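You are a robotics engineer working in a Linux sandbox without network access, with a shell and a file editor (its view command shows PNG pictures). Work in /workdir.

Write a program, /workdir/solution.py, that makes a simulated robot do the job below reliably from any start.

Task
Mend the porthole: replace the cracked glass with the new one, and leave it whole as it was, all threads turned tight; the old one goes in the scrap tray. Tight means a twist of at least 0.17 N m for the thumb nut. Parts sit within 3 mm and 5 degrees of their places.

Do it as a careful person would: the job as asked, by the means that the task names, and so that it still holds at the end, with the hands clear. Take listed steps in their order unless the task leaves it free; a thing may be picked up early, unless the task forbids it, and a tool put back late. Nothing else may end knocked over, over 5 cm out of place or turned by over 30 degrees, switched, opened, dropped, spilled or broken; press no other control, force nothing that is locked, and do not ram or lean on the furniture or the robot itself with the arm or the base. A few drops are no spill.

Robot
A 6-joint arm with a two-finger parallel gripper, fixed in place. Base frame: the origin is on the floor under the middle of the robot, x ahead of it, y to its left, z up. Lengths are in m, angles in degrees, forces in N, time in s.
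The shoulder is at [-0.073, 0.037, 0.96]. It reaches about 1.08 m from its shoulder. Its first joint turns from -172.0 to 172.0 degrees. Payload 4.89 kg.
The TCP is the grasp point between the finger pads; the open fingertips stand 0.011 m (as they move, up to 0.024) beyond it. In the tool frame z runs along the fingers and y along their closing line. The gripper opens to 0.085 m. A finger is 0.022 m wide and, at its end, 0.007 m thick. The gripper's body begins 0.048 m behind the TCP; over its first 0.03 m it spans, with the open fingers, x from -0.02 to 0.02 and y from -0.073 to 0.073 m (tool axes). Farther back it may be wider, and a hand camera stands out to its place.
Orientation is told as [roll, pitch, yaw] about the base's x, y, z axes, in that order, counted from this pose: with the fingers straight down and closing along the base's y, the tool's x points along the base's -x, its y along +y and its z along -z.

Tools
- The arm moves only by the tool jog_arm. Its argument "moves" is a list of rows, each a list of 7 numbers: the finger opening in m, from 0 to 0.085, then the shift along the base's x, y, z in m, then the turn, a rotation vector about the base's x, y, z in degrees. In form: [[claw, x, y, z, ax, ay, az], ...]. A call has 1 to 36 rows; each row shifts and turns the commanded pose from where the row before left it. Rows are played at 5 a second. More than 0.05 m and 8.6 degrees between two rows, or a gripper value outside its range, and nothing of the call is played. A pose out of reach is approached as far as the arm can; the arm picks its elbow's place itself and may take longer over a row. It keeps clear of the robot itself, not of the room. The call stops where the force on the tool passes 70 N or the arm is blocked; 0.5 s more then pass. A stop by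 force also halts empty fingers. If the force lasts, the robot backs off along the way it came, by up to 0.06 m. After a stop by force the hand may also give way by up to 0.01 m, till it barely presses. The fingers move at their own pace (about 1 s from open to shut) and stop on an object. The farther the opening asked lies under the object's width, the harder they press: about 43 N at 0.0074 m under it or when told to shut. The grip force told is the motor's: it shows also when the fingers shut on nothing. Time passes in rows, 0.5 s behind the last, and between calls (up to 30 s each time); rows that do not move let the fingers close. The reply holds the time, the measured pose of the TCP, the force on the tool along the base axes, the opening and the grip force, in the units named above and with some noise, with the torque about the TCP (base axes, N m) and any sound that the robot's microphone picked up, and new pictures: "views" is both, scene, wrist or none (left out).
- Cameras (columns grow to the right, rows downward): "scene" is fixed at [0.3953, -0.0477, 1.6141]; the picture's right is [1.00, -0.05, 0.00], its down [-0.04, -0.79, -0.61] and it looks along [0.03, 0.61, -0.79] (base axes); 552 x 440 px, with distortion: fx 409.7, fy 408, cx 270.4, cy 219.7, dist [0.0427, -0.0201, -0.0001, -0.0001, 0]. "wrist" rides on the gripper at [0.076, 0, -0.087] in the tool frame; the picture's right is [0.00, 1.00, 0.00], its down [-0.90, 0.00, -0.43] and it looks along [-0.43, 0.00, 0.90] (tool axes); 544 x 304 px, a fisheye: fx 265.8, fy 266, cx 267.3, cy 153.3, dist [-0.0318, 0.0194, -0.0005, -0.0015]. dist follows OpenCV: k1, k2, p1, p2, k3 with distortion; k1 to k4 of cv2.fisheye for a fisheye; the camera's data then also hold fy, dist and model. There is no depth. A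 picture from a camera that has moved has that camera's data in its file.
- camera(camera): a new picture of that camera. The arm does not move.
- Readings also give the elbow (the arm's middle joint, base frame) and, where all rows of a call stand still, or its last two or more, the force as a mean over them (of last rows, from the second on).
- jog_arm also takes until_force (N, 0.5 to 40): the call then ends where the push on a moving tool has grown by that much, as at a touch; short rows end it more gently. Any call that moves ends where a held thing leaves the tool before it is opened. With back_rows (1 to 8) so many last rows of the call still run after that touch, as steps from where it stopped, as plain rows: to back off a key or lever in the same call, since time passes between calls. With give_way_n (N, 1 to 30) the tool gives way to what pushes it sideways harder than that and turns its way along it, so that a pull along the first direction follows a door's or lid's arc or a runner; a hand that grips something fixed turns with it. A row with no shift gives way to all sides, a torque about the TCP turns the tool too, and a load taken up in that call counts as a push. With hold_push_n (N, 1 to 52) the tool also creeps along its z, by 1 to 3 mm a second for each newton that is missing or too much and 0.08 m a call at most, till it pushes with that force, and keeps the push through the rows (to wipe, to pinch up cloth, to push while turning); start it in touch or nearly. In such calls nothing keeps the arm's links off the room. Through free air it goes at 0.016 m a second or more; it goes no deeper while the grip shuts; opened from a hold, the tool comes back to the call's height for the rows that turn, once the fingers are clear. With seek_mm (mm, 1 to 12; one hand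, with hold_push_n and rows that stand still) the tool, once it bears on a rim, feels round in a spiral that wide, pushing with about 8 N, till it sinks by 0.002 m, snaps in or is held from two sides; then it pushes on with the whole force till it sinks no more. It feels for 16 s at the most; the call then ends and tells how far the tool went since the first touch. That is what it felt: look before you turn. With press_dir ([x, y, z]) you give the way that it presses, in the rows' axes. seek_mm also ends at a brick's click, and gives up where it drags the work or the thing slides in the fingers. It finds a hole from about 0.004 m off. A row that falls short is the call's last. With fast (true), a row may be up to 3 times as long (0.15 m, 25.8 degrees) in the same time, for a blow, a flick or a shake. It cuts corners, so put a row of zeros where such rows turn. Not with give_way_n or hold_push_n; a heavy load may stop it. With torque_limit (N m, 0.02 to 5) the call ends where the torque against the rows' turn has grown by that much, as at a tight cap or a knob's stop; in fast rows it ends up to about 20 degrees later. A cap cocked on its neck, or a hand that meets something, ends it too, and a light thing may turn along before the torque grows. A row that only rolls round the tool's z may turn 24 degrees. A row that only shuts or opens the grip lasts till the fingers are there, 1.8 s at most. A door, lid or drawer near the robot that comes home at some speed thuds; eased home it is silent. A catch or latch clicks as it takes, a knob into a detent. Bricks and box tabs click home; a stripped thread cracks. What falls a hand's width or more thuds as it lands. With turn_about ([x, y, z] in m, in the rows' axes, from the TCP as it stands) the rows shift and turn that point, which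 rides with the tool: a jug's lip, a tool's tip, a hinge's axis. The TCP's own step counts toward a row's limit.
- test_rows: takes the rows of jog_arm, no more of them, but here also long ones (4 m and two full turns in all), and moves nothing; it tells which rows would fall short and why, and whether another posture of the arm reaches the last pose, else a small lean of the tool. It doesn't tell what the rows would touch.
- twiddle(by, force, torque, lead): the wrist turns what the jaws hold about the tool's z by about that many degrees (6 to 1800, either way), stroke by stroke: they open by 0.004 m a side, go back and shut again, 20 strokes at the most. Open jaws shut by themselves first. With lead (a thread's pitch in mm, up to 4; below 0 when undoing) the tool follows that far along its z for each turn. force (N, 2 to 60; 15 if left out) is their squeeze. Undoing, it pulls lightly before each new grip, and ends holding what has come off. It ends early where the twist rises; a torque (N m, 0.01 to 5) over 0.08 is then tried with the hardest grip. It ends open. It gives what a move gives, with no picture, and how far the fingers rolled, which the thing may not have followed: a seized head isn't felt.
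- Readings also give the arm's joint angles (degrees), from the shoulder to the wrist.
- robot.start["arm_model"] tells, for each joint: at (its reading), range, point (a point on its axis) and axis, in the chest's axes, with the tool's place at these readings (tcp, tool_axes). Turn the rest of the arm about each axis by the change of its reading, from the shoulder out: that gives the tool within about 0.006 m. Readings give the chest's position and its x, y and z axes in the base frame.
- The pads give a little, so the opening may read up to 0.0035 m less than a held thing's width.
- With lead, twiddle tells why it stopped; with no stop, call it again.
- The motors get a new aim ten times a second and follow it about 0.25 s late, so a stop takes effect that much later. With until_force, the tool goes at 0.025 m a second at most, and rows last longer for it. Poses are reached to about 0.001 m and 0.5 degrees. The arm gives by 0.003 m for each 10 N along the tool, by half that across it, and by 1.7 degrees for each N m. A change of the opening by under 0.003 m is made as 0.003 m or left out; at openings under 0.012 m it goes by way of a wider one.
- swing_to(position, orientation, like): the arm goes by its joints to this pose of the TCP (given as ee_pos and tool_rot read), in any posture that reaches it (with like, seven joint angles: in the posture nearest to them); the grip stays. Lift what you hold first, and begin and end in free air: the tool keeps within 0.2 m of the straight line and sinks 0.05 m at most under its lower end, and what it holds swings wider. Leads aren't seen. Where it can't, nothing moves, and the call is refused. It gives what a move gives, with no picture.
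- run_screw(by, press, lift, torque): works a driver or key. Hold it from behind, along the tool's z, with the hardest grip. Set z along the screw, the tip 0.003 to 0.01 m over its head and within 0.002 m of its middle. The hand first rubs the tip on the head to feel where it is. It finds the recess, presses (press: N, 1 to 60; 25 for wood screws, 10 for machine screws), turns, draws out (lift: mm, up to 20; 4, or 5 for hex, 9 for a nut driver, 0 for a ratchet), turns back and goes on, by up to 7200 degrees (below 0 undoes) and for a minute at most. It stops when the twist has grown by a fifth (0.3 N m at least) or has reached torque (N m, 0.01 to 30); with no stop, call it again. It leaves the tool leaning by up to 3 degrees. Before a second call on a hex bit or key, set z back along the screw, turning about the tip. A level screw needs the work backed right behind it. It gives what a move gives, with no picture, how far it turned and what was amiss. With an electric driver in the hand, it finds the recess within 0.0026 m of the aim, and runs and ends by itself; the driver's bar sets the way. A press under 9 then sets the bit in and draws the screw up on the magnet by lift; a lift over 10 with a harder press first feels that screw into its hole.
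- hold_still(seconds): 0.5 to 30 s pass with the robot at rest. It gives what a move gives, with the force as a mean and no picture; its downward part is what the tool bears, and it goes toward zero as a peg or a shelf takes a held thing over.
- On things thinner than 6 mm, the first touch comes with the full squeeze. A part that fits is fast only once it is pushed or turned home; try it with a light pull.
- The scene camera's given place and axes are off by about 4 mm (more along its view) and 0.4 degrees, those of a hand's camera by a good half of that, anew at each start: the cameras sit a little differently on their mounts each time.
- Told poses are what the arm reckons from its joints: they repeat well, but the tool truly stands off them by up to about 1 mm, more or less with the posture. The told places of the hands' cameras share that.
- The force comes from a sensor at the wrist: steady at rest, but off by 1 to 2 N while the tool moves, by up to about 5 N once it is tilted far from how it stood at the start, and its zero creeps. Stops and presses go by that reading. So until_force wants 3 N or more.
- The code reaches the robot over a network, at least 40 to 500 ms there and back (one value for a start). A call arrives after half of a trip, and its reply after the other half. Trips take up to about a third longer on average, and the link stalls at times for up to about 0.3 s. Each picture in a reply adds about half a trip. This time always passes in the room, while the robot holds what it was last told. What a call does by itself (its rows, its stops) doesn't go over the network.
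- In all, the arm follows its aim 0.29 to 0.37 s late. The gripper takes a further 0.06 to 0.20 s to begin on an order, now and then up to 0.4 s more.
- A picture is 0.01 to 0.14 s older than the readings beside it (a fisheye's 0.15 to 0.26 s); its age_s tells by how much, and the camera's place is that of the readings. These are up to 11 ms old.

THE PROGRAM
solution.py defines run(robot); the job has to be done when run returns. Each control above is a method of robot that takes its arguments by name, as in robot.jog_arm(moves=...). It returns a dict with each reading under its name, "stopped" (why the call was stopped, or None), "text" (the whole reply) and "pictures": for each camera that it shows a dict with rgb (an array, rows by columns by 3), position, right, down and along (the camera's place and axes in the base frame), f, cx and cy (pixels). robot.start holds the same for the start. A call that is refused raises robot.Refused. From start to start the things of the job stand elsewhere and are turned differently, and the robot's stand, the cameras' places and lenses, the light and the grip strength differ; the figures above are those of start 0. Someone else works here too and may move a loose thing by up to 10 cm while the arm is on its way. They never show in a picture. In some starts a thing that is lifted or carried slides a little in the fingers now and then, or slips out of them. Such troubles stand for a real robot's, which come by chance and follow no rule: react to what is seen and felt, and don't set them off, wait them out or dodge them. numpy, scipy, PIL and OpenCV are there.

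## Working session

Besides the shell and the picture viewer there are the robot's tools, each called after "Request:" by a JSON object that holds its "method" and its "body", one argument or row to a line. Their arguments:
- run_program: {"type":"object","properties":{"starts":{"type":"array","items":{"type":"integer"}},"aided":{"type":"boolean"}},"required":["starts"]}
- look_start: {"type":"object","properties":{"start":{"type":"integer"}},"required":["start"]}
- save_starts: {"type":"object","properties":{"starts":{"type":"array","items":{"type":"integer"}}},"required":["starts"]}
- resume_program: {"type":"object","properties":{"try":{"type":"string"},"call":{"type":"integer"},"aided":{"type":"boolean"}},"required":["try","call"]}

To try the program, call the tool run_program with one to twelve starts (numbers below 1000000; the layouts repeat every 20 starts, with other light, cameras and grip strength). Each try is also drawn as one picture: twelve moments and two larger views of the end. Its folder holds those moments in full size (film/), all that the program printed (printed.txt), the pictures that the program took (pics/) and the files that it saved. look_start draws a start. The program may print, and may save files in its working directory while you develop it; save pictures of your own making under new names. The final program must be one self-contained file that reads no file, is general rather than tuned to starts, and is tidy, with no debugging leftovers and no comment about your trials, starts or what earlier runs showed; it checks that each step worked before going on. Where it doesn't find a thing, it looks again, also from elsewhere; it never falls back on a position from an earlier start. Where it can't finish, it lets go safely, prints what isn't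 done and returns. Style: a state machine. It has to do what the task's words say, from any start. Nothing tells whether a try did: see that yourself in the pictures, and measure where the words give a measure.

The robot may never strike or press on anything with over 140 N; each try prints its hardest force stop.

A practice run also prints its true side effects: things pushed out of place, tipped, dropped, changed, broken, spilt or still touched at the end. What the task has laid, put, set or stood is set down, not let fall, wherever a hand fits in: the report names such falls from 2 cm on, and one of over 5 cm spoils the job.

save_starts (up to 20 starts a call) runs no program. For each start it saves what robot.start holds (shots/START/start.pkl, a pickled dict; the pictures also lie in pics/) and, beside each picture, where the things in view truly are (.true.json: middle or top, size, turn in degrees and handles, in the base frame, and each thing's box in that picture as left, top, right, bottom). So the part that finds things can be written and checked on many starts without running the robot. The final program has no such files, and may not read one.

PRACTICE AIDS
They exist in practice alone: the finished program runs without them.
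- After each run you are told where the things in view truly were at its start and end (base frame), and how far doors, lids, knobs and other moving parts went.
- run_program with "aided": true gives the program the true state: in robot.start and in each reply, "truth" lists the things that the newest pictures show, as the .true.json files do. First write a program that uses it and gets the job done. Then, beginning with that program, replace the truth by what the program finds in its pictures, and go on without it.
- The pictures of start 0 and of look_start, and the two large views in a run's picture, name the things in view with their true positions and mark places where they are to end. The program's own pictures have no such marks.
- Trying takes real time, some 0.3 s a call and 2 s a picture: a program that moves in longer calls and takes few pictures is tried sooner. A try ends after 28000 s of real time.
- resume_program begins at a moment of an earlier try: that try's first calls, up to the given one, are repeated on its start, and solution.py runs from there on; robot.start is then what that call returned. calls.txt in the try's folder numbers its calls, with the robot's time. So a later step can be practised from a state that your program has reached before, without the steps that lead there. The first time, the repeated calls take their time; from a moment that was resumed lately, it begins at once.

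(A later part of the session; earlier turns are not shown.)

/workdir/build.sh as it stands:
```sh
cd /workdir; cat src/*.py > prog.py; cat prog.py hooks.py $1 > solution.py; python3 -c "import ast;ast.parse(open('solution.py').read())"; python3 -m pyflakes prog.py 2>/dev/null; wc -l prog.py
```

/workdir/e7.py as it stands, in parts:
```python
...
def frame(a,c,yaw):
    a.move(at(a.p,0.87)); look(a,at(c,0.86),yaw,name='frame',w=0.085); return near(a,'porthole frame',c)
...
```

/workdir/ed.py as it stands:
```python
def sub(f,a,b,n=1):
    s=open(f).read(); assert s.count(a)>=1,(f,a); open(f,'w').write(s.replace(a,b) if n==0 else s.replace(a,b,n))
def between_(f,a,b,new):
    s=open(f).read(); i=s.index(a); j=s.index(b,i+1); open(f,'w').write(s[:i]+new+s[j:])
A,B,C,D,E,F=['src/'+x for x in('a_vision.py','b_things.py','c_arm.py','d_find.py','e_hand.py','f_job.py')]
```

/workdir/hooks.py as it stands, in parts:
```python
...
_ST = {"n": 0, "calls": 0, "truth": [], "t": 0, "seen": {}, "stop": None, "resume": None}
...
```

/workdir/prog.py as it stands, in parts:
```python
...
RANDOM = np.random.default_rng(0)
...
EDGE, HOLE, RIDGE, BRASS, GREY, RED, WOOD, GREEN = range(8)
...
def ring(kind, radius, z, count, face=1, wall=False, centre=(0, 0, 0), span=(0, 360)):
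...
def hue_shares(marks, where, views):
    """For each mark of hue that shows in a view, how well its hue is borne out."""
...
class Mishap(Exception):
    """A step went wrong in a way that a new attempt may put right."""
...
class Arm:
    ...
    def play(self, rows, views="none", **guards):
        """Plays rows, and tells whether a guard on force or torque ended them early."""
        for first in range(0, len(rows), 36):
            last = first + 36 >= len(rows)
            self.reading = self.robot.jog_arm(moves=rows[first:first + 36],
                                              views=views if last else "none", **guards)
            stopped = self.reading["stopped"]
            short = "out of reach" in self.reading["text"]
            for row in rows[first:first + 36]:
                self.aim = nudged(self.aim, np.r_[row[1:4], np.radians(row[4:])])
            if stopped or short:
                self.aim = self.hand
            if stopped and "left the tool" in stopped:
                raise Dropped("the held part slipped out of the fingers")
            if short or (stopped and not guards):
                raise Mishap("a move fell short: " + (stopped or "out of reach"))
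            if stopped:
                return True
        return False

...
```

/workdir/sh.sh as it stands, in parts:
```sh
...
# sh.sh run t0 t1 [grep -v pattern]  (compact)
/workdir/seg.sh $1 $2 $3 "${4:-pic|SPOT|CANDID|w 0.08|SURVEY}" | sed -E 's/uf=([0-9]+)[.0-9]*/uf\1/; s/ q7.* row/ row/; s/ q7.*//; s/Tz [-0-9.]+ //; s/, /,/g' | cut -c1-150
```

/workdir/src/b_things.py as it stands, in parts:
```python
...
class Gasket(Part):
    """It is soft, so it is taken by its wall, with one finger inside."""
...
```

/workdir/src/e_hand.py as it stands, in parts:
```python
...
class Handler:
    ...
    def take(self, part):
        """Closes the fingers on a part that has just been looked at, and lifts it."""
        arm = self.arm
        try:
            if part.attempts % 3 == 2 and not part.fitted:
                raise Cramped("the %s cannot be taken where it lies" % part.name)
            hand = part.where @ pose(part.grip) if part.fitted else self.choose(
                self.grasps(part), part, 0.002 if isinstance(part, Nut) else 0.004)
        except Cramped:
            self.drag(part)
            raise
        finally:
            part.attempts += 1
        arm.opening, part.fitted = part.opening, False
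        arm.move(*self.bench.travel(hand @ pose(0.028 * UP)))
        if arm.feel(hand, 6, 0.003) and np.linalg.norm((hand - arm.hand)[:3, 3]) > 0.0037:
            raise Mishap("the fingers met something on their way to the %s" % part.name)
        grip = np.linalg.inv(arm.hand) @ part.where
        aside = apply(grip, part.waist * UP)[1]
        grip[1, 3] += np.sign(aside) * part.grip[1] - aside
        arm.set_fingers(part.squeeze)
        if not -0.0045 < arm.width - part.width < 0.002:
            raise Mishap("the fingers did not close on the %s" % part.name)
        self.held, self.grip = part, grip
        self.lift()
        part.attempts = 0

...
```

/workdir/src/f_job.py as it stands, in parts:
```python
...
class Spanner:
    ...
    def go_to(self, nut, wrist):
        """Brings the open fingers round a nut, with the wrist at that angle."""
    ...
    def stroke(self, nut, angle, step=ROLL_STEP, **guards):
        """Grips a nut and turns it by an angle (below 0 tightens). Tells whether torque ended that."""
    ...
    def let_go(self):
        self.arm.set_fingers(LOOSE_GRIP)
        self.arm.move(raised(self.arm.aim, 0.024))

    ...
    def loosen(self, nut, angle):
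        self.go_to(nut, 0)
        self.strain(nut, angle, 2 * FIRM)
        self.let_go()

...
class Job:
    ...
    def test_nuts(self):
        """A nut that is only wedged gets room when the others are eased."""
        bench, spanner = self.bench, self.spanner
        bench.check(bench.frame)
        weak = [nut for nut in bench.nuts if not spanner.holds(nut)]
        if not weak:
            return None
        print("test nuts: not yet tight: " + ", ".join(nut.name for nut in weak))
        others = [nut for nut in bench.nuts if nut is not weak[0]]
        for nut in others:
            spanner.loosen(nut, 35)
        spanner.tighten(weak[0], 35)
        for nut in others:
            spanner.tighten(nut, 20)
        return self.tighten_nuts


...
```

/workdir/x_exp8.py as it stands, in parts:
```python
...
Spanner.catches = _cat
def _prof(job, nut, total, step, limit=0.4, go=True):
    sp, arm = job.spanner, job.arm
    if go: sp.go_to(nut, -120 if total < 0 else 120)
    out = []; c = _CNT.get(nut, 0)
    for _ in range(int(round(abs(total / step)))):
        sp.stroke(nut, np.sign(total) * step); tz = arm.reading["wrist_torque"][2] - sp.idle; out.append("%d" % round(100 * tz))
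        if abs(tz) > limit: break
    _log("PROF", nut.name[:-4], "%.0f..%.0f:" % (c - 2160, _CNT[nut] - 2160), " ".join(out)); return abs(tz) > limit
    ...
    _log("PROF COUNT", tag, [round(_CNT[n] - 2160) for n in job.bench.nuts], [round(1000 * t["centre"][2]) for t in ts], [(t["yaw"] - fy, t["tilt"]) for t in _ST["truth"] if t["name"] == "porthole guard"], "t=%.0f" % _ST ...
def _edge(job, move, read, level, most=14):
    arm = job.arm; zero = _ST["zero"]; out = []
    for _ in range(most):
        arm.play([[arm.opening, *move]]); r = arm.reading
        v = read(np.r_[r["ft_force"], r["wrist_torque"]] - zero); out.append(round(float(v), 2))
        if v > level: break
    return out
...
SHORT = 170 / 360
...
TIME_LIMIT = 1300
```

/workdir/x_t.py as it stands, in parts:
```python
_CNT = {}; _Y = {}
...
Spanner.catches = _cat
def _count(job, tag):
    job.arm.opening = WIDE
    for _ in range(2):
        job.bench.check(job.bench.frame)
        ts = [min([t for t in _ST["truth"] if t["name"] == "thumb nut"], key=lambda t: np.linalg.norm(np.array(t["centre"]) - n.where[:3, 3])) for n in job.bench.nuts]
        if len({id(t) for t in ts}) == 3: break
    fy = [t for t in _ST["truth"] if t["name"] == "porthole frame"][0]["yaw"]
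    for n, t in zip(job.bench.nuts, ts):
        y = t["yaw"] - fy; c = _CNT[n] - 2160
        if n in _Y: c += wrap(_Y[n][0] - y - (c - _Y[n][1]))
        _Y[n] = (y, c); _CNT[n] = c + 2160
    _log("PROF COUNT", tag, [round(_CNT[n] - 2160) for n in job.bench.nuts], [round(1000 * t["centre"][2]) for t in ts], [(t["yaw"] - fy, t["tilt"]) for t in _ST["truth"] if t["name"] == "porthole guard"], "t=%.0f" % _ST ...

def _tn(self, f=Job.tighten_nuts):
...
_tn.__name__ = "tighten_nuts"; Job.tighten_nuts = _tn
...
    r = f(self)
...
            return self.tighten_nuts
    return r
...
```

Request:
{"method": "resume_program", "body": {
  "try": "023_start346",
  "call": 167,
  "aided": true
}}

```text
start 346: the program ran to its end; ended at 765 s after 82 calls; force stops 0; side effects: none; picture: runs/026_start346/film.png
truly, at the start (base frame, m): porthole frame middle [0.567, 0.465, 0.774], turned -85.0 degrees; glass middle [0.671, 0.29, 0.758], turned 87.0 degrees; porthole gasket middle [0.567, 0.465, 0.783], turned -85.0 degrees; porthole bezel middle [0.579, 0.466, 0.792], turned -85.0 degrees; porthole guard middle [0.579, 0.466, 0.806], turned -85.0 degrees; thumb nut middle [0.614, 0.469, 0.807], turned -85.0 degrees; thumb nut middle [0.54, 0.503, 0.807], turned -85.0 degrees; thumb nut middle [0.547, 0.422, 0.807], turned -85.0 degrees; cracked glass middle [0.567, 0.465, 0.776], turned -85.0 degrees; scrap top [0.625, 0.659, 0.744], turned -93.0 degrees; white plug middle [0.546, 0.055, 0.746], turned -90.0 degrees; white plug middle [0.546, 0.085, 0.746], turned -90.0 degrees; red plug middle [0.548, 0.025, 0.746], turned -90.0 degrees; red plug middle [0.548, -0.005, 0.746], turned -90.0 degrees; white lead middle [0.648, 0.07, 0.743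]; orange plug middle [0.548, -0.035, 0.746], turned -90.0 degrees
truly, at the end (base frame, m): porthole frame middle [0.567, 0.465, 0.774], turned -84.0 degrees; glass middle [0.567, 0.465, 0.776], turned 92.0 degrees; porthole gasket middle [0.566, 0.465, 0.783], turned -95.0 degrees; porthole bezel middle [0.579, 0.466, 0.792], turned -84.0 degrees; porthole guard middle [0.411, 0.498, 0.75], turned -85.0 degrees; thumb nut middle [0.695, 0.473, 0.747], turned -57.0 degrees; thumb nut middle [0.527, 0.586, 0.747], turned -43.0 degrees; thumb nut middle [0.447, 0.426, 0.747], turned -48.0 degrees; cracked glass middle [0.625, 0.66, 0.752], turned -93.0 degrees; scrap top [0.625, 0.659, 0.744], turned -93.0 degrees; scrap tray middle [0.625, 0.659, 0.756], turned -93.0 degrees; porthole parts board middle [0.631, 0.224, 0.745], turned -90.0 degrees; leaflet middle [0.891, 0.399, 0.873], turned -91.0 degrees; duster middle [0.648, 0.819, 0.76], its own corners [[0.53, 0.824, 0.741], [0.651, 0.878, 0.741], [0.76, 0.739, 0.765], [0.728, 0.833, 0.758]], 21% lying open; white plug middle [0.546, 0.085, 0.746], turned -90.0 degrees; white lead middle [0.648, 0.07, 0.743]
cpu 11 1 notes; 761 Done: the porthole has its new glass and is tight; the old g
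```

```bash
cd /workdir && r=$(ls runs | tail -1); echo $r; awk '/== STATE/{f=($3~/gasket|bezel/)} f||/^##/' runs/$r/log.txt | grep -Ev "pic|SPOT|CANDID|w 0.08|SURVEY" | sed -E 's/until_force=([0-9]+)[.0-9]*/uf\1/; s/ q7.* row/ row/; s/ q7.*//; s/Tz [-0-9.]+ //; s/, /,/g' | cut -c1-130 | head -50
```

```text
026_start346
== STATE remove_gasket t=0 call 0
LOCATE gasket [565.9 465.7 780.2 y0.0 t0.0] err [-1.1,0.7,1.2] tilt 0
CHOOSE [572.0 443.0 806.4 y15.0 t0.0]
  c4 t=543.7 n=5  [0.5724,0.4431,0.8342] [-0.1,0.0,15.1] F [-0.8,-0.1,0.5] w 0.0216 0.0
  c5 t=546.3 n=10 uf6 [0.5723,0.4432,0.8076] [-0.1,0.0,15.0] F [-1.2,0.2,2.6] w 0.0216 0.0
  c6 t=547.5 n=1  [0.572,0.4427,0.8077] [0.2,0.0,15.0] F [-1.0,0.2,2.8] w 0.0113 23.2
  c7 t=548.8 n=3 uf9 [0.5717,0.4427,0.8137] [0.1,0.0,15.0] F [-1.2,-0.1,-0.4] w 0.0113 22.9
CHOOSE [724.5 386.3 767.4 y15.0 t0.0]
  c9 t=559.1 n=19 uf7 [0.7243,0.386,0.7745] [0.1,0.0,15.0] F [-1.0,0.3,-0.2] w 0.0113 22.7
  c10 t=561.1 n=9 uf4 [0.7242,0.386,0.7685] [0.1,0.0,15.0] F [-0.5,-0.6,1.1] w 0.0113 23.1 row 7: the force on the tool changed by
LOWER gasket 1.1
  c11 t=562.2 n=1  [0.7242,0.3861,0.7685] [0.1,0.0,15.0] F [-0.8,-0.3,0.7] w 0.0221 0.1
  c12 t=563.4 n=3  [0.7244,0.386,0.8036] [0.1,0.0,15.0] F [-0.3,-0.2,-0.3] w 0.0221 0.1
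== STATE remove_gasket t=563 call 12
LOCATE gasket [718.9 408.6 740.6 y0.0 t0.0] err [-0.1,0.6,0.6] tilt 0
== STATE fit_gasket t=656 call 45
LOCATE gasket [718.4 408.7 741.1 y0.0 t0.0] err [-0.6,0.7,1.1] tilt 0
CHOOSE [724.5 386.0 767.3 y15.0 t0.0]
  c49 t=667.6 n=9  [0.725,0.3861,0.7953] [0.2,0.0,15.1] F [-0.8,-0.3,0.3] w 0.0223 0.1
  c50 t=670.3 n=10 uf6 [0.7244,0.3858,0.7676] [0.2,0.0,15.1] F [-1.0,-0.2,0.6] w 0.0223 0.1
  c51 t=671.7 n=1  [0.7244,0.3858,0.7677] [-0.3,-0.1,15.1] F [-0.9,-0.2,0.7] w 0.0113 24.9
  c52 t=673.0 n=3 uf9 [0.7244,0.3859,0.7739] [-0.3,-0.1,15.1] F [-1.1,0.0,-0.5] w 0.0113 24.6
  c53 t=682.3 n=18 uf7 [0.5686,0.4413,0.8422] [-0.2,-0.2,6.0] F [-0.5,0.4,0.0] w 0.0113 24.3
  c54 t=683.3 n=2  [0.5687,0.4414,0.8424] [-0.1,-0.2,6.0] F [-0.8,0.3,-0.3] w 0.0113 25.1
SIGHT_GRIP gasket [0.2 23.5 -26.6 y-15.1 t0.2] err [-0.5,0.8,0.8] tilt 0 -> [0.4 23.5 -26.8 y-15.1 t1.3] err [-0.1,0.8,0.5] tilt 0
  c55 t=684.5 n=1  [0.5676,0.4412,0.8427] [-0.2,-1.4,5.5] F [-1.0,0.5,-0.3] w 0.0113 24.6
  c56 t=690.2 n=28 uf4 [0.5672,0.4416,0.8081] [-0.2,-1.3,5.5] F [-0.9,0.2,0.6] w 0.0113 24.9 row 26: the force on the tool changed
LOWER gasket 2.3
  c57 t=691.3 n=1  [0.5672,0.4415,0.808] [-0.2,-1.3,5.5] F [-0.9,0.0,0.9] w 0.0221 0.1
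  c58 t=692.5 n=3  [0.5666,0.441,0.8427] [-0.2,-1.4,5.5] F [-0.9,0.1,-0.2] w 0.0221 0.1
== STATE fit_bezel t=706 call 62
LOCATE bezel [430.3 601.2 739.7 y65.6 t0.0] err [0.2,-0.2,0.2] tilt 0
CHOOSE [431.1 603.0 760.7 y65.6 t0.0]
  c66 t=719.0 n=12  [0.431,0.6034,0.7885] [0.1,0.0,65.6] F [-1.0,0.1,0.0] w 0.0725 0.1
  c67 t=721.6 n=10 uf6 [0.4311,0.603,0.7605] [0.0,0.0,65.5] F [-0.5,0.0,0.7] w 0.0725 0.1
  c68 t=722.9 n=1  [0.4311,0.603,0.7607] [0.0,0.0,65.5] F [-0.8,-0.8,1.0] w 0.06 40.1
  c69 t=724.7 n=6 uf9 [0.4308,0.6029,0.7758] [0.1,0.0,65.5] F [-0.9,-0.2,-1.8] w 0.06 39.7
  c70 t=735.4 n=21 uf7 [0.569,0.465,0.8445] [0.1,0.2,5.8] F [-0.9,0.1,-1.7] w 0.06 39.8
  c71 t=736.4 n=2  [0.5681,0.4647,0.8449] [0.1,0.1,5.9] F [-1.0,0.2,-1.8] w 0.06 39.3
SIGHT_GRIP bezel [-2.0 -0.0 -20.8 y0.1 t0.0] err [-0.2,-0.3,-0.4] tilt 0 -> [-2.3 0.0 -20.8 y0.0 t0.5] err [-0.6,-0.3,-0.4] tilt 0
  c72 t=737.7 n=1  [0.5682,0.4647,0.845] [0.1,0.1,5.9] F [-0.8,0.1,-1.9] w 0.06 40.5
  c73 t=744.0 n=29 uf4 [0.5691,0.4652,0.8081] [0.0,0.2,5.9] F [-0.7,0.2,0.1] w 0.06 39.7 row 29: the force on the tool changed b
LOWER bezel 0.3
  c74 t=745.2 n=1  [0.5691,0.4652,0.8081] [0.1,0.2,5.9] F [-0.8,0.1,-0.1] w 0.0725 0.1
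  c75 t=746.5 n=3  [0.569,0.4654,0.8432] [0.1,0.2,5.9] F [-1.0,0.0,-0.4] w 0.0725 0.0
## t=761 Done: the porthole has its new glass and is tight; the old glass is in the tray.
```

```bash
cd /workdir && cat > ed1.py <<'EOF'
from ed import *
sub(D,'''        if part is self.bezel:
            red = hue_shares(Gasket.wall, self.frame.where @ self.gasket.seat, views)
            if np.mean(red) < 0.15:
                raise Mishap("the gasket does not show under the bezel")
''','')
sub(B,"    wall = ring(RED, 0.029, 0.003, 36, face=0)\n","")
EOF
grep -q "gasket does not show" src/d_find.py && python3 ed1.py; python3 - <<'EOF'
s=open('/workdir/x_exp8.py').read()
head=s[:s.index('def _prof(')]; cnt=s[s.index('def _count('):s.index('def _edge(')]
open('/workdir/x_t.py','w').write(head+cnt+'''
def _tn(self, f=Job.tighten_nuts):
    _count(self, "before"); r = f(self); _count(self, "stalled"); return r
_tn.__name__ = "tighten_nuts"; Job.tighten_nuts = _tn
def _te(self, f=Job.test_nuts):
    r = f(self)
    if r is None:
        _count(self, "DONE")
        if _ST["t"] < _AGAIN:
            for n in self.bench.nuts: self.spanner.loosen(n, 40)
            for n in self.bench.nuts:
                self.spanner.go_to(n, 150); self.spanner.stroke(n, float(np.clip(_CNT[n] - 2160 + 110 + 30 * RANDOM.random(), 10, 300))); self.spanner.let_go(); self.spanner.turns_out[n] = SHORT
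            return self.tighten_nuts
    return r
_te.__name__ = "test_nuts"; Job.test_nuts = _te
_AGAIN = 1450; TIME_LIMIT = 1900
''')
EOF
bash build.sh x_t.py
```

```text
1822 prog.py
```

Request:
{"method": "run_program", "body": {
  "starts": [380,381,383,384,385,386,388,391,394,396,397,398],
  "aided": true
}}

```text
start 380: the program ran to its end; ended at 1804 s after 953 calls; force stops 0; side effects: none; picture: runs/027_start380/film.png
truly, at the start (base frame, m): porthole frame middle [0.502, 0.466, 0.774], turned -97.0 degrees; glass middle [0.572, 0.324, 0.758], turned -171.0 degrees; porthole gasket middle [0.502, 0.466, 0.783], turned -97.0 degrees; porthole bezel middle [0.514, 0.464, 0.792], turned -97.0 degrees; porthole guard middle [0.514, 0.464, 0.806], turned -97.0 degrees; thumb nut middle [0.549, 0.46, 0.807], turned -97.0 degrees; thumb nut middle [0.484, 0.509, 0.807], turned -97.0 degrees; thumb nut middle [0.474, 0.428, 0.807], turned -97.0 degrees; cracked glass middle [0.502, 0.466, 0.776], turned -97.0 degrees; scrap top [0.535, 0.66, 0.744], turned -78.0 degrees
truly, at the end (base frame, m): porthole frame middle [0.502, 0.466, 0.774], turned -97.0 degrees; glass middle [0.502, 0.466, 0.776], turned -178.0 degrees; porthole gasket middle [0.502, 0.466, 0.783], turned -97.0 degrees; porthole bezel middle [0.513, 0.465, 0.792], turned -97.0 degrees; porthole guard middle [0.513, 0.464, 0.806], turned -96.0 degrees; thumb nut middle [0.548, 0.46, 0.807], turned 59.0 degrees; thumb nut middle [0.483, 0.509, 0.807], turned 112.0 degrees; thumb nut middle [0.473, 0.428, 0.807], turned 108.0 degrees; cracked glass middle [0.536, 0.66, 0.752], turned -79.0 degrees; scrap top [0.535, 0.66, 0.744], turned -78.0 degrees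; scrap tray middle [0.535, 0.66, 0.756], turned -78.0 degrees; porthole parts board middle [0.618, 0.229, 0.745], turned -93.0 degrees; leaflet middle [0.91, 0.479, 0.873], turned -89.0 degrees; duster middle [0.648, 0.819, 0.76], its own corners [[0.53, 0.824, 0.741], [0.651, 0.878, 0.741], [0.76, 0.739, 0.765], [0.728, 0.833, 0.758]], 21% lying open; white plug middle [0.546, 0.085, 0.746], turned -90.0 degrees
cpu 42 5 notes; 1800 Done: the porthole has its new glass and is tight; the old g

start 381: the program ran to its end; ended at 1491 s after 745 calls; force stops 0; side effects: none; picture: runs/027_start381/film.png
truly, at the start (base frame, m): porthole frame middle [0.531, 0.366, 0.774], turned -84.0 degrees; glass middle [0.69, 0.198, 0.758], turned -148.0 degrees; porthole gasket middle [0.531, 0.366, 0.783], turned -84.0 degrees; porthole bezel middle [0.543, 0.367, 0.792], turned -84.0 degrees; porthole guard middle [0.543, 0.367, 0.806], turned -84.0 degrees; thumb nut middle [0.578, 0.371, 0.807], turned -84.0 degrees; thumb nut middle [0.504, 0.405, 0.807], turned -84.0 degrees; thumb nut middle [0.512, 0.324, 0.807], turned -84.0 degrees; cracked glass middle [0.531, 0.366, 0.776], turned -84.0 degrees; scrap top [0.621, 0.577, 0.744], turned -106.0 degrees
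truly, at the end (base frame, m): porthole frame middle [0.531, 0.367, 0.774], turned -85.0 degrees; glass middle [0.531, 0.367, 0.776], turned -142.0 degrees; porthole gasket middle [0.532, 0.367, 0.783], turned -84.0 degrees; porthole bezel middle [0.544, 0.368, 0.792], turned -84.0 degrees; porthole guard middle [0.543, 0.368, 0.806], turned -83.0 degrees; thumb nut middle [0.578, 0.371, 0.807], turned 51.0 degrees; thumb nut middle [0.504, 0.405, 0.807], turned 98.0 degrees; thumb nut middle [0.512, 0.324, 0.807], turned 109.0 degrees; cracked glass middle [0.621, 0.578, 0.752], turned -17.0 degrees; scrap top [0.621, 0.577, 0.744], turned -106.0 degrees; scrap tray middle [0.621, 0.577, 0.756], turned -106.0 degrees; porthole parts board middle [0.691, 0.132, 0.745], turned -92.0 degrees; leaflet middle [0.948, 0.351, 0.873], turned -89.0 degrees; duster middle [0.698, 0.719, 0.76], its own corners [[0.58, 0.724, 0.741], [0.701, 0.778, 0.741], [0.81, 0.639, 0.765], [0.778, 0.733, 0.758]], 21% lying open; white plug middle [0.596, -0.015, 0.746], turned -90.0 degrees
cpu 40 3 notes; 1488 Done: the porthole has its new glass and is tight; the old g

start 383: the program ran to its end; ended at 1662 s after 783 calls; force stops 0; side effects: none; picture: runs/027_start383/film.png
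truly, at the start (base frame, m): porthole frame middle [0.708, 0.563, 0.774], turned -92.0 degrees; glass middle [0.513, 0.438, 0.756], turned 106.0 degrees; porthole gasket middle [0.708, 0.563, 0.783], turned -92.0 degrees; porthole bezel middle [0.72, 0.562, 0.792], turned -92.0 degrees; porthole guard middle [0.72, 0.562, 0.806], turned -92.0 degrees; thumb nut middle [0.755, 0.561, 0.807], turned -92.0 degrees; thumb nut middle [0.686, 0.604, 0.807], turned -92.0 degrees; thumb nut middle [0.683, 0.523, 0.807], turned -92.0 degrees; cracked glass middle [0.708, 0.563, 0.776], turned -92.0 degrees; scrap top [0.523, 0.766, 0.744], turned -82.0 degrees; orange lead middle [0.648, 0.05, 0.743]; orange plug middle [0.548, 0.065, 0.746], turned -90.0 degrees; orange plug middle [0.548, 0.035, 0.746], turned -90.0 degrees; red lead middle [0.648, 0.11, 0.743]; red plug middle [0.548, 0.095, 0.746], turned -90.0 degrees; yellow plug middle [0.548, 0.005, 0.746], turned -90.0 degrees
truly, at the end (base frame, m): porthole frame middle [0.708, 0.563, 0.774], turned -93.0 degrees; glass middle [0.708, 0.563, 0.776], turned 102.0 degrees; porthole gasket middle [0.708, 0.563, 0.783], turned -92.0 degrees; porthole bezel middle [0.72, 0.563, 0.792], turned -92.0 degrees; porthole guard middle [0.72, 0.562, 0.806], turned -91.0 degrees; thumb nut middle [0.755, 0.561, 0.807], turned 70.0 degrees; thumb nut middle [0.686, 0.604, 0.807], turned 123.0 degrees; thumb nut middle [0.683, 0.523, 0.807], turned 118.0 degrees; cracked glass middle [0.525, 0.766, 0.752], turned -82.0 degrees; scrap top [0.523, 0.766, 0.744], turned -82.0 degrees; leaflet middle [0.915, 0.535, 0.873], turned -90.0 degrees; porthole parts board middle [0.637, 0.332, 0.745], turned -87.0 degrees; scrap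 tray middle [0.523, 0.766, 0.756], turned -82.0 degrees; duster middle [0.648, 0.919, 0.76], its own corners [[0.53, 0.924, 0.741], [0.651, 0.978, 0.741], [0.76, 0.839, 0.765], [0.728, 0.933, 0.758]], 21% lying open; white lead middle [0.648, 0.17, 0.743]
cpu 61 6 notes; 1658 Done: the porthole has its new glass and is tight; the old g

start 384: the program ran to its end; ended at 1757 s after 778 calls; force stops 0; side effects: none; picture: runs/027_start384/film.png
truly, at the start (base frame, m): porthole frame middle [0.678, 0.577, 0.774], turned -91.0 degrees; glass middle [0.551, 0.432, 0.754], turned 103.0 degrees; porthole gasket middle [0.678, 0.577, 0.783], turned -91.0 degrees; porthole bezel middle [0.689, 0.577, 0.792], turned -91.0 degrees; porthole guard middle [0.689, 0.577, 0.806], turned -91.0 degrees; thumb nut middle [0.725, 0.577, 0.807], turned -91.0 degrees; thumb nut middle [0.655, 0.618, 0.807], turned -91.0 degrees; thumb nut middle [0.654, 0.537, 0.807], turned -91.0 degrees; cracked glass middle [0.678, 0.577, 0.776], turned -91.0 degrees; scrap top [0.599, 0.773, 0.744], turned -89.0 degrees
truly, at the end (base frame, m): porthole frame middle [0.677, 0.578, 0.774], turned -91.0 degrees; glass middle [0.677, 0.578, 0.776], turned 93.0 degrees; porthole gasket middle [0.677, 0.578, 0.783], turned -90.0 degrees; porthole bezel middle [0.689, 0.578, 0.792], turned -90.0 degrees; porthole guard middle [0.689, 0.578, 0.806], turned -90.0 degrees; thumb nut middle [0.724, 0.577, 0.807], turned 70.0 degrees; thumb nut middle [0.654, 0.619, 0.807], turned 125.0 degrees; thumb nut middle [0.653, 0.537, 0.807], turned 125.0 degrees; cracked glass middle [0.599, 0.773, 0.752], turned -89.0 degrees; scrap top [0.599, 0.773, 0.744], turned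 -89.0 degrees; leaflet middle [0.939, 0.545, 0.873], turned -88.0 degrees; scrap tray middle [0.599, 0.773, 0.756], turned -89.0 degrees; porthole parts board middle [0.675, 0.33, 0.745], turned -90.0 degrees; duster middle [0.698, 0.919, 0.76], its own corners [[0.58, 0.924, 0.741], [0.701, 0.978, 0.741], [0.81, 0.839, 0.765], [0.778, 0.933, 0.758]], 21% lying open; white plug middle [0.596, 0.185, 0.746], turned -90.0 degrees
cpu 44 5 notes; 1752 Done: the porthole has its new glass and is tight; the old g

start 385: the program ran to its end; ended at 1796 s after 783 calls; force stops 0; side effects: none; picture: runs/027_start385/film.png
truly, at the start (base frame, m): porthole frame middle [0.473, 0.475, 0.774], turned -91.0 degrees; glass middle [0.743, 0.348, 0.754], turned 73.0 degrees; porthole gasket middle [0.473, 0.475, 0.783], turned -91.0 degrees; porthole bezel middle [0.484, 0.475, 0.792], turned -91.0 degrees; porthole guard middle [0.484, 0.475, 0.806], turned -91.0 degrees; thumb nut middle [0.52, 0.475, 0.807], turned -91.0 degrees; thumb nut middle [0.449, 0.516, 0.807], turned -91.0 degrees; thumb nut middle [0.449, 0.434, 0.807], turned -91.0 degrees; cracked glass middle [0.472, 0.475, 0.776], turned -91.0 degrees; scrap top [0.624, 0.663, 0.744], turned -87.0 degrees
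truly, at the end (base frame, m): porthole frame middle [0.472, 0.475, 0.774], turned -91.0 degrees; glass middle [0.473, 0.475, 0.776], turned 66.0 degrees; porthole gasket middle [0.473, 0.475, 0.783], turned -90.0 degrees; porthole bezel middle [0.485, 0.475, 0.792], turned -90.0 degrees; porthole guard middle [0.484, 0.475, 0.806], turned -90.0 degrees; thumb nut middle [0.519, 0.474, 0.807], turned 93.0 degrees; thumb nut middle [0.449, 0.516, 0.807], turned 91.0 degrees; thumb nut middle [0.448, 0.434, 0.807], turned 119.0 degrees; cracked glass middle [0.624, 0.663, 0.752], turned -87.0 degrees; scrap top [0.624, 0.663, 0.744], turned -87.0 degrees; scrap tray middle [0.624, 0.663, 0.756], turned -87.0 degrees; porthole parts board middle [0.649, 0.235, 0.745], turned -97.0 degrees; duster middle [0.648, 0.819, 0.76], its own corners [[0.53, 0.824, 0.741], [0.651, 0.878, 0.741], [0.76, 0.739, 0.765], [0.728, 0.833, 0.758]], 21% lying open; white plug middle [0.546, 0.085, 0.746], turned -90.0 degrees
cpu 62 5 notes; 1792 Done: the porthole has its new glass and is tight; the old g

start 386: the program ran to its end; ended at 1941 s after 937 calls; force stops 0; side effects: none; picture: runs/027_start386/film.png
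truly, at the start (base frame, m): porthole frame middle [0.567, 0.465, 0.774], turned -85.0 degrees; glass middle [0.671, 0.29, 0.758], turned 87.0 degrees; porthole gasket middle [0.567, 0.465, 0.783], turned -85.0 degrees; porthole bezel middle [0.579, 0.466, 0.792], turned -85.0 degrees; porthole guard middle [0.579, 0.466, 0.806], turned -85.0 degrees; thumb nut middle [0.614, 0.469, 0.807], turned -85.0 degrees; thumb nut middle [0.54, 0.503, 0.807], turned -85.0 degrees; thumb nut middle [0.547, 0.422, 0.807], turned -85.0 degrees; cracked glass middle [0.567, 0.465, 0.776], turned -85.0 degrees; scrap top [0.625, 0.659, 0.744], turned -93.0 degrees
truly, at the end (base frame, m): porthole frame middle [0.567, 0.466, 0.774], turned -85.0 degrees; glass middle [0.567, 0.466, 0.776], turned 92.0 degrees; porthole gasket middle [0.567, 0.466, 0.783], turned -84.0 degrees; porthole bezel middle [0.579, 0.467, 0.792], turned -84.0 degrees; porthole guard middle [0.578, 0.467, 0.806], turned -84.0 degrees; thumb nut middle [0.613, 0.47, 0.807], turned 141.0 degrees; thumb nut middle [0.539, 0.504, 0.807], turned 94.0 degrees; thumb nut middle [0.547, 0.423, 0.807], turned 98.0 degrees; cracked glass middle [0.626, 0.659, 0.752], turned -93.0 degrees; scrap top [0.625, 0.659, 0.744], turned -93.0 degrees; scrap tray middle [0.625, 0.659, 0.756], turned -93.0 degrees; porthole parts board middle [0.631, 0.224, 0.745], turned -90.0 degrees; leaflet middle [0.891, 0.399, 0.873], turned -91.0 degrees; duster middle [0.648, 0.819, 0.76], its own corners [[0.53, 0.824, 0.741], [0.651, 0.878, 0.741], [0.76, 0.739, 0.765], [0.728, 0.833, 0.758]], 21% lying open; white plug middle [0.546, 0.085, 0.746], turned -90.0 degrees; white lead middle [0.648, 0.07, 0.743]
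cpu 52 5 notes; 1936 Done: the porthole has its new glass and is tight; the old g

start 388: the program ran to its end; ended at 1652 s after 846 calls; force stops 0; side effects: none; picture: runs/027_start388/film.png
truly, at the start (base frame, m): porthole frame middle [0.722, 0.415, 0.774], turned -79.0 degrees; glass middle [0.65, 0.243, 0.758], turned -75.0 degrees; porthole gasket middle [0.722, 0.415, 0.783], turned -79.0 degrees; porthole bezel middle [0.733, 0.417, 0.792], turned -79.0 degrees; porthole guard middle [0.733, 0.417, 0.806], turned -79.0 degrees; thumb nut middle [0.768, 0.424, 0.807], turned -79.0 degrees; thumb nut middle [0.691, 0.451, 0.807], turned -79.0 degrees; thumb nut middle [0.706, 0.371, 0.807], turned -79.0 degrees; cracked glass middle [0.721, 0.415, 0.776], turned -79.0 degrees; scrap top [0.665, 0.61, 0.744], turned -82.0 degrees; red plug middle [0.598, -0.025, 0.746], turned -90.0 degrees; red plug middle [0.598, -0.055, 0.746], turned -90.0 degrees; white plug middle [0.596, 0.005, 0.746], turned -90.0 degrees; orange plug middle [0.598, -0.085, 0.746], turned -90.0 degrees; white plug middle [0.596, 0.035, 0.746], turned -90.0 degrees; orange plug middle [0.598, -0.115, 0.746], turned -90.0 degrees
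truly, at the end (base frame, m): porthole frame middle [0.721, 0.415, 0.774], turned -80.0 degrees; glass middle [0.721, 0.415, 0.776], turned -80.0 degrees; porthole gasket middle [0.721, 0.415, 0.783], turned -79.0 degrees; porthole bezel middle [0.733, 0.417, 0.792], turned -79.0 degrees; porthole guard middle [0.733, 0.417, 0.806], turned -79.0 degrees; thumb nut middle [0.767, 0.423, 0.807], turned 68.0 degrees; thumb nut middle [0.691, 0.451, 0.807], turned 84.0 degrees; thumb nut middle [0.705, 0.371, 0.807], turned 116.0 degrees; cracked glass middle [0.666, 0.611, 0.752], turned -82.0 degrees; scrap top [0.665, 0.61, 0.744], turned -82.0 degrees; leaflet middle [0.97, 0.436, 0.873], turned -87.0 degrees; scrap tray middle [0.665, 0.61, 0.756], turned -82.0 degrees; porthole parts board middle [0.675, 0.18, 0.745], turned -90.0 degrees; duster middle [0.698, 0.769, 0.76], its own corners [[0.58, 0.774, 0.741], [0.701, 0.828, 0.741], [0.81, 0.689, 0.765], [0.778, 0.783, 0.758]], 21% lying open; white lead middle [0.698, 0.02, 0.743]; white plug middle [0.596, 0.035, 0.746], turned -90.0 degrees
cpu 41 2 notes; 1648 Done: the porthole has its new glass and is tight; the old g

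start 391: the program ran to its end; ended at 1601 s after 809 calls; force stops 0; side effects: none; picture: runs/027_start391/film.png
truly, at the start (base frame, m): porthole frame middle [0.533, 0.475, 0.774], turned -91.0 degrees; glass middle [0.576, 0.344, 0.757], turned 107.0 degrees; porthole gasket middle [0.533, 0.475, 0.783], turned -91.0 degrees; porthole bezel middle [0.545, 0.475, 0.792], turned -91.0 degrees; porthole guard middle [0.545, 0.475, 0.806], turned -91.0 degrees; thumb nut middle [0.58, 0.475, 0.807], turned -91.0 degrees; thumb nut middle [0.51, 0.517, 0.807], turned -91.0 degrees; thumb nut middle [0.509, 0.435, 0.807], turned -91.0 degrees; cracked glass middle [0.533, 0.475, 0.776], turned -91.0 degrees; scrap top [0.534, 0.684, 0.744], turned -101.0 degrees; white plug middle [0.546, 0.085, 0.746], turned -90.0 degrees; porthole parts board middle [0.625, 0.23, 0.745], turned -90.0 degrees; white plug middle [0.546, 0.055, 0.746], turned -90.0 degrees; red plug middle [0.548, 0.025, 0.746], turned -90.0 degrees; red plug middle [0.548, -0.005, 0.746], turned -90.0 degrees
truly, at the end (base frame, m): porthole frame middle [0.532, 0.479, 0.774], turned -90.0 degrees; glass middle [0.533, 0.479, 0.776], turned 64.0 degrees; porthole gasket middle [0.533, 0.479, 0.783], turned -89.0 degrees; porthole bezel middle [0.545, 0.479, 0.792], turned -89.0 degrees; porthole guard middle [0.544, 0.479, 0.806], turned -89.0 degrees; thumb nut middle [0.579, 0.479, 0.807], turned 89.0 degrees; thumb nut middle [0.509, 0.519, 0.807], turned 122.0 degrees; thumb nut middle [0.509, 0.438, 0.807], turned 120.0 degrees; cracked glass middle [0.534, 0.685, 0.752], turned -12.0 degrees; scrap top [0.534, 0.684, 0.744], turned -101.0 degrees;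 scrap tray middle [0.534, 0.684, 0.756], turned -101.0 degrees; porthole parts board middle [0.625, 0.23, 0.745], turned -90.0 degrees; leaflet middle [0.906, 0.466, 0.873], turned -89.0 degrees; duster middle [0.648, 0.819, 0.76], its own corners [[0.53, 0.824, 0.741], [0.651, 0.878, 0.741], [0.76, 0.739, 0.765], [0.728, 0.833, 0.758]], 21% lying open; white plug middle [0.546, 0.085, 0.746], turned -90.0 degrees
cpu 46 7 notes; 1597 Done: the porthole has its new glass and is tight; the old g

start 394: the program ran to its end; ended at 811 s after 506 calls; force stops 0; side effects: none; picture: runs/027_start394/film.png
truly, at the start (base frame, m): porthole frame middle [0.626, 0.568, 0.774], turned -89.0 degrees; glass middle [0.678, 0.424, 0.758], turned -135.0 degrees; porthole gasket middle [0.626, 0.568, 0.783], turned -89.0 degrees; porthole bezel middle [0.637, 0.568, 0.792], turned -89.0 degrees; porthole guard middle [0.637, 0.568, 0.806], turned -89.0 degrees; thumb nut middle [0.673, 0.568, 0.807], turned -89.0 degrees; thumb nut middle [0.601, 0.608, 0.807], turned -89.0 degrees; thumb nut middle [0.603, 0.526, 0.807], turned -89.0 degrees; cracked glass middle [0.625, 0.568, 0.776], turned -89.0 degrees; scrap top [0.591, 0.764, 0.744], turned -63.0 degrees
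truly, at the end (base frame, m): porthole frame middle [0.625, 0.567, 0.774], turned -89.0 degrees; glass middle [0.678, 0.424, 0.758], turned -135.0 degrees; porthole gasket middle [0.418, 0.568, 0.744], turned -90.0 degrees; porthole bezel middle [0.429, 0.568, 0.752], turned -90.0 degrees; porthole guard middle [0.478, 0.696, 0.75], turned -90.0 degrees; thumb nut middle [0.505, 0.568, 0.747], turned -46.0 degrees; thumb nut middle [0.505, 0.616, 0.747], turned -44.0 degrees; thumb nut middle [0.505, 0.52, 0.747], turned -44.0 degrees; cracked glass middle [0.58, 0.759, 0.752], turned -63.0 degrees; scrap top [0.591, 0.764, 0.744], turned -63.0 degrees
cpu 22 188 notes; 810 The hand is not clear: a move fell short: out of reach

start 396: the program ran to its end; ended at 1508 s after 612 calls; force stops 0; side effects: none; picture: runs/027_start396/film.png
truly, at the start (base frame, m): porthole frame middle [0.592, 0.374, 0.774], turned -81.0 degrees; glass middle [0.596, 0.219, 0.758], turned 134.0 degrees; porthole gasket middle [0.592, 0.374, 0.783], turned -81.0 degrees; porthole bezel middle [0.604, 0.375, 0.792], turned -81.0 degrees; porthole guard middle [0.604, 0.375, 0.806], turned -81.0 degrees; thumb nut middle [0.638, 0.381, 0.807], turned -81.0 degrees; thumb nut middle [0.562, 0.41, 0.807], turned -81.0 degrees; thumb nut middle [0.575, 0.33, 0.807], turned -81.0 degrees; cracked glass middle [0.592, 0.374, 0.776], turned -81.0 degrees; scrap top [0.621, 0.565, 0.744], turned -96.0 degrees
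truly, at the end (base frame, m): porthole frame middle [0.591, 0.374, 0.774], turned -82.0 degrees; glass middle [0.591, 0.375, 0.776], turned 127.0 degrees; porthole gasket middle [0.592, 0.374, 0.783], turned -81.0 degrees; porthole bezel middle [0.603, 0.376, 0.792], turned -81.0 degrees; porthole guard middle [0.603, 0.376, 0.806], turned -80.0 degrees; thumb nut middle [0.638, 0.381, 0.807], turned 52.0 degrees; thumb nut middle [0.562, 0.411, 0.807], turned 91.0 degrees; thumb nut middle [0.574, 0.33, 0.807], turned 113.0 degrees; cracked glass middle [0.621, 0.566, 0.752], turned -96.0 degrees; scrap top [0.621, 0.565, 0.744], turned -96.0 degrees; scrap tray middle [0.621, 0.565, 0.756], turned -96.0 degrees; porthole parts board middle [0.664, 0.126, 0.745], turned -92.0 degrees; leaflet middle [0.931, 0.317, 0.873], turned -81.0 degrees; duster middle [0.698, 0.719, 0.76], its own corners [[0.58, 0.724, 0.741], [0.701, 0.778, 0.741], [0.81, 0.639, 0.765], [0.778, 0.733, 0.758]], 21% lying open; white plug middle [0.596, -0.015, 0.746], turned -90.0 degrees
cpu 39 2 notes; 1503 Done: the porthole has its new glass and is tight; the old g

start 397: the program ran to its end; ended at 1836 s after 1031 calls; force stops 0; side effects: none; picture: runs/027_start397/film.png
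truly, at the start (base frame, m): porthole frame middle [0.616, 0.567, 0.774], turned -101.0 degrees; glass middle [0.676, 0.403, 0.758], turned -72.0 degrees; porthole gasket middle [0.616, 0.567, 0.783], turned -101.0 degrees; porthole bezel middle [0.627, 0.565, 0.792], turned -101.0 degrees; porthole guard middle [0.627, 0.565, 0.806], turned -101.0 degrees; thumb nut middle [0.662, 0.558, 0.807], turned -101.0 degrees; thumb nut middle [0.601, 0.612, 0.807], turned -101.0 degrees; thumb nut middle [0.585, 0.532, 0.807], turned -101.0 degrees; cracked glass middle [0.616, 0.567, 0.776], turned -101.0 degrees; scrap top [0.597, 0.762, 0.744], turned -75.0 degrees
truly, at the end (base frame, m): porthole frame middle [0.615, 0.568, 0.774], turned -101.0 degrees; glass middle [0.615, 0.568, 0.776], turned -85.0 degrees; porthole gasket middle [0.615, 0.568, 0.783], turned -102.0 degrees; porthole bezel middle [0.627, 0.565, 0.792], turned -102.0 degrees; porthole guard middle [0.627, 0.566, 0.806], turned -100.0 degrees; thumb nut middle [0.661, 0.558, 0.807], turned 37.0 degrees; thumb nut middle [0.6, 0.612, 0.807], turned 109.0 degrees; thumb nut middle [0.584, 0.532, 0.807], turned 103.0 degrees; cracked glass middle [0.595, 0.762, 0.752], turned -76.0 degrees; scrap top [0.597, 0.762, 0.744], turned -75.0 degrees; scrap tray middle [0.597, 0.762, 0.756], turned -75.0 degrees; porthole parts board middle [0.663, 0.328, 0.745], turned -88.0 degrees; leaflet middle [0.936, 0.525, 0.873], turned -83.0 degrees; duster middle [0.698, 0.919, 0.76], its own corners [[0.58, 0.924, 0.741], [0.701, 0.978, 0.741], [0.81, 0.839, 0.765], [0.778, 0.933, 0.758]], 21% lying open; white plug middle [0.596, 0.185, 0.746], turned -90.0 degrees
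cpu 54 4 notes; 1832 Done: the porthole has its new glass and is tight; the old g

start 398: the program ran to its end; ended at 1939 s after 972 calls; force stops 0; side effects: none; picture: runs/027_start398/film.png
truly, at the start (base frame, m): porthole frame middle [0.681, 0.416, 0.774], turned -74.0 degrees; glass middle [0.709, 0.248, 0.758], turned -108.0 degrees; porthole gasket middle [0.681, 0.416, 0.783], turned -74.0 degrees; porthole bezel middle [0.692, 0.419, 0.792], turned -74.0 degrees; porthole guard middle [0.692, 0.419, 0.806], turned -74.0 degrees; thumb nut middle [0.726, 0.429, 0.807], turned -74.0 degrees; thumb nut middle [0.647, 0.449, 0.807], turned -74.0 degrees; thumb nut middle [0.67, 0.37, 0.807], turned -74.0 degrees; cracked glass middle [0.681, 0.416, 0.776], turned -74.0 degrees; scrap top [0.641, 0.618, 0.744], turned -77.0 degrees
truly, at the end (base frame, m): porthole frame middle [0.68, 0.416, 0.774], turned -74.0 degrees; glass middle [0.681, 0.417, 0.776], turned -107.0 degrees; porthole gasket middle [0.681, 0.416, 0.783], turned -74.0 degrees; porthole bezel middle [0.692, 0.42, 0.792], turned -74.0 degrees; porthole guard middle [0.692, 0.419, 0.806], turned -73.0 degrees; thumb nut middle [0.726, 0.429, 0.807], turned 46.0 degrees; thumb nut middle [0.647, 0.449, 0.807], turned 116.0 degrees; thumb nut middle [0.669, 0.37, 0.807], turned 119.0 degrees; cracked glass middle [0.64, 0.618, 0.752], turned -77.0 degrees; scrap top [0.641, 0.618, 0.744], turned -77.0 degrees; scrap tray middle [0.641, 0.618, 0.756], turned -77.0 degrees; leaflet middle [0.941, 0.347, 0.873], turned -82.0 degrees; porthole parts board middle [0.675, 0.18, 0.745], turned -90.0 degrees; duster middle [0.698, 0.769, 0.76], its own corners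 [[0.58, 0.774, 0.741], [0.701, 0.828, 0.741], [0.81, 0.689, 0.765], [0.778, 0.783, 0.758]], 21% lying open; white plug middle [0.596, 0.035, 0.746], turned -90.0 degrees; white lead middle [0.698, 0.02, 0.743]
cpu 41 5 notes; 1935 Not done: test nuts
```

```bash
cd /workdir; for r in runs/027*; do echo -n "${r:14}: "; grep -E "^PROF COUNT|^## " $r/log.txt | grep -v before | head -14 | sed -E 's/PROF COUNT ([a-zA-Z]+) (\[[^]]*\]).* t=([0-9]+)/\1\2/; s/## t=[0-9]+ //; s/test nuts: not yet tight:/WEAK/; s/ nut//g; s/first/A/g; s/second/B/g; s/third/C/g; s/stalled//; s/, /,/g; s/the held part slipped out of the fingers/SLIP/; s/the fingers did not close on the/NOCLOSE/; s/the fingers met something on their way to the/MET/; s/Done: .*//' | cut -c1-48 | tr '\n' ' '; echo; done; grep -n -m1 -B14 "out of reach" runs/027_start394/log.txt | cut -c1-150 | grep -v "pic\|SPOT"
```

```text
380: [51,12,-11] WEAK A,B,C [80,9,-10] WEAK C [72,11,-9] WEAK C [74,11,-7] WEAK C [73,11,15] DONE[73,11,24]  
381: [17,-1,12] WEAK B,C [61,0,10] WEAK B [61,25,10] DONE[60,24,12]  
383: remove bezel: SLIP fit bezel: SLIP fit bezel: SLIP [52,7,-8] WEAK A,C [54,22,-8] WEAK C [68,20,20] DONE[67,20,20]  
384: fit new glass: SLIP fit bezel: SLIP [53,5,-6] WEAK A,C [64,25,-6] WEAK C [70,23,17] DONE[70,24,17]  
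385: find new glass: the new glass is not to be found fits: NOCLOSE B [57,29,-10] WEAK C [56,22,-6] WEAK C [55,23,23] DONE[56,25,24]  
386: find new glass: the new glass is not to be found [248,23,8] WEAK A [288,32,8] WEAK A [293,36,8] WEAK A [317,36,14] DONE[337,35,16]  
388: [29,23,20] WEAK A [70,17,20] DONE[70,17,20] [35,25,16] DONE[61,26,18]  
391: fit new glass: MET new glass fit new glass: MET new glass fit new glass: the new glass cannot be taken whe fit new glass: MET new glass [61,38,-8] WEAK A,C [63,36,-8] WEAK C [62,30,18] DONE[62,34,21]  
394: scrap old glass: a move fell short: out of reach recover: a move fell short: out of reach recover: a move fell short: out of reach recover: a move fell short: out of reach recover: a move fell short: out of reach recover: a move fell short: out of reach recover: a move fell short: out of reach recover: a move fell short: out of reach recover: a move fell short: out of reach recover: a move fell short: out of reach recover: a move fell short: out of reach recover: a move fell short: out of reach recover: a move fell short: out of reach recover: a move fell short: out of reach 
396: [11,24,16] WEAK A [57,24,15] DONE[56,23,14]  
397: find new glass: the new glass is not to be found [43,21,-17] WEAK A,B,C [75,16,-18] DONE[79,18,18] [84,-14,-19] WEAK C [84,17,13] DONE[84,18,17]  
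398: [49,8,7] WEAK A,B,C [72,4,9] WEAK B,C [68,8,9] WEAK B,C [63,26,8] WEAK C [63,26,10] Not done: tests 
201-  c122 t=411.6 n=1  [0.6246, 0.5671, 0.8255] [0.0, -0.1, 0.9] F [0.6, -0.1, 0.3] Tz 0.03 w 0.0665 0.0 q7 34.6 
202-  c123 t=414.4 n=10 until_force=6 [0.6251, 0.5673, 0.797] [0.0, -0.1, 0.9] F [0.2, -0.2, 0.6] Tz 0.03 w 0.0665 0.0 q7 34.6 
203-  c124 t=416.6 n=1  [0.6251, 0.5673, 0.7973] [0.0, -0.1, 0.9] F [0.1, -0.5, 0.7] Tz 0.03 w 0.052 42.8 q7 34.6 
204-  c125 t=418.2 n=4 until_force=9 [0.6252, 0.5672, 0.8082] [0.1, -0.1, 0.9] F [-0.4, -0.2, -0.8] Tz 0.0 w 0.052 42.9 q7 34.6 
205-CHOOSE [579.6 758.8 773.1 y27.3 t0.0]
206-  c130 t=430.4 n=22 until_force=7.000771216158987 [0.5793, 0.7586, 0.78] [-0.2, 0.0, 27.1] F [-0.4, -0.5, -0.8] Tz 0.03 w 0.052 42.7 q7 20.2 
207-  c131 t=432.7 n=9 until_force=4 [0.5798, 0.7592, 0.7733] [0.0, -0.1, 27.1] F [0.4, -0.6, 0.5] Tz 0.01 w 0.052 43.2 q7 20.1 stopped in row 8: the 
208-LOWER cracked glass 0.2
209-  c132 t=434.1 n=1  [0.5798, 0.7592, 0.7733] [0.0, -0.1, 27.1] F [0.1, -0.1, 0.0] Tz 0.02 w 0.0665 0.3 q7 20.1 
210-  c133 t=435.5 n=3  [0.5795, 0.7594, 0.8079] [0.0, -0.1, 27.1] F [0.2, -0.3, 0.1] Tz -0.01 w 0.0665 0.0 q7 20.1 
211-== STATE scrap_old_glass t=436 call 133
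212-  c134 t=436.7 n=7  [0.5783, 0.7578, 0.8515] [0.2, -0.5, 27.1] F [-0.1, 0.2, -0.1] Tz -0.02 w 0.0853 0.1 q7 20.1 
214:## t=437 scrap old glass: a move fell short: out of reach
```

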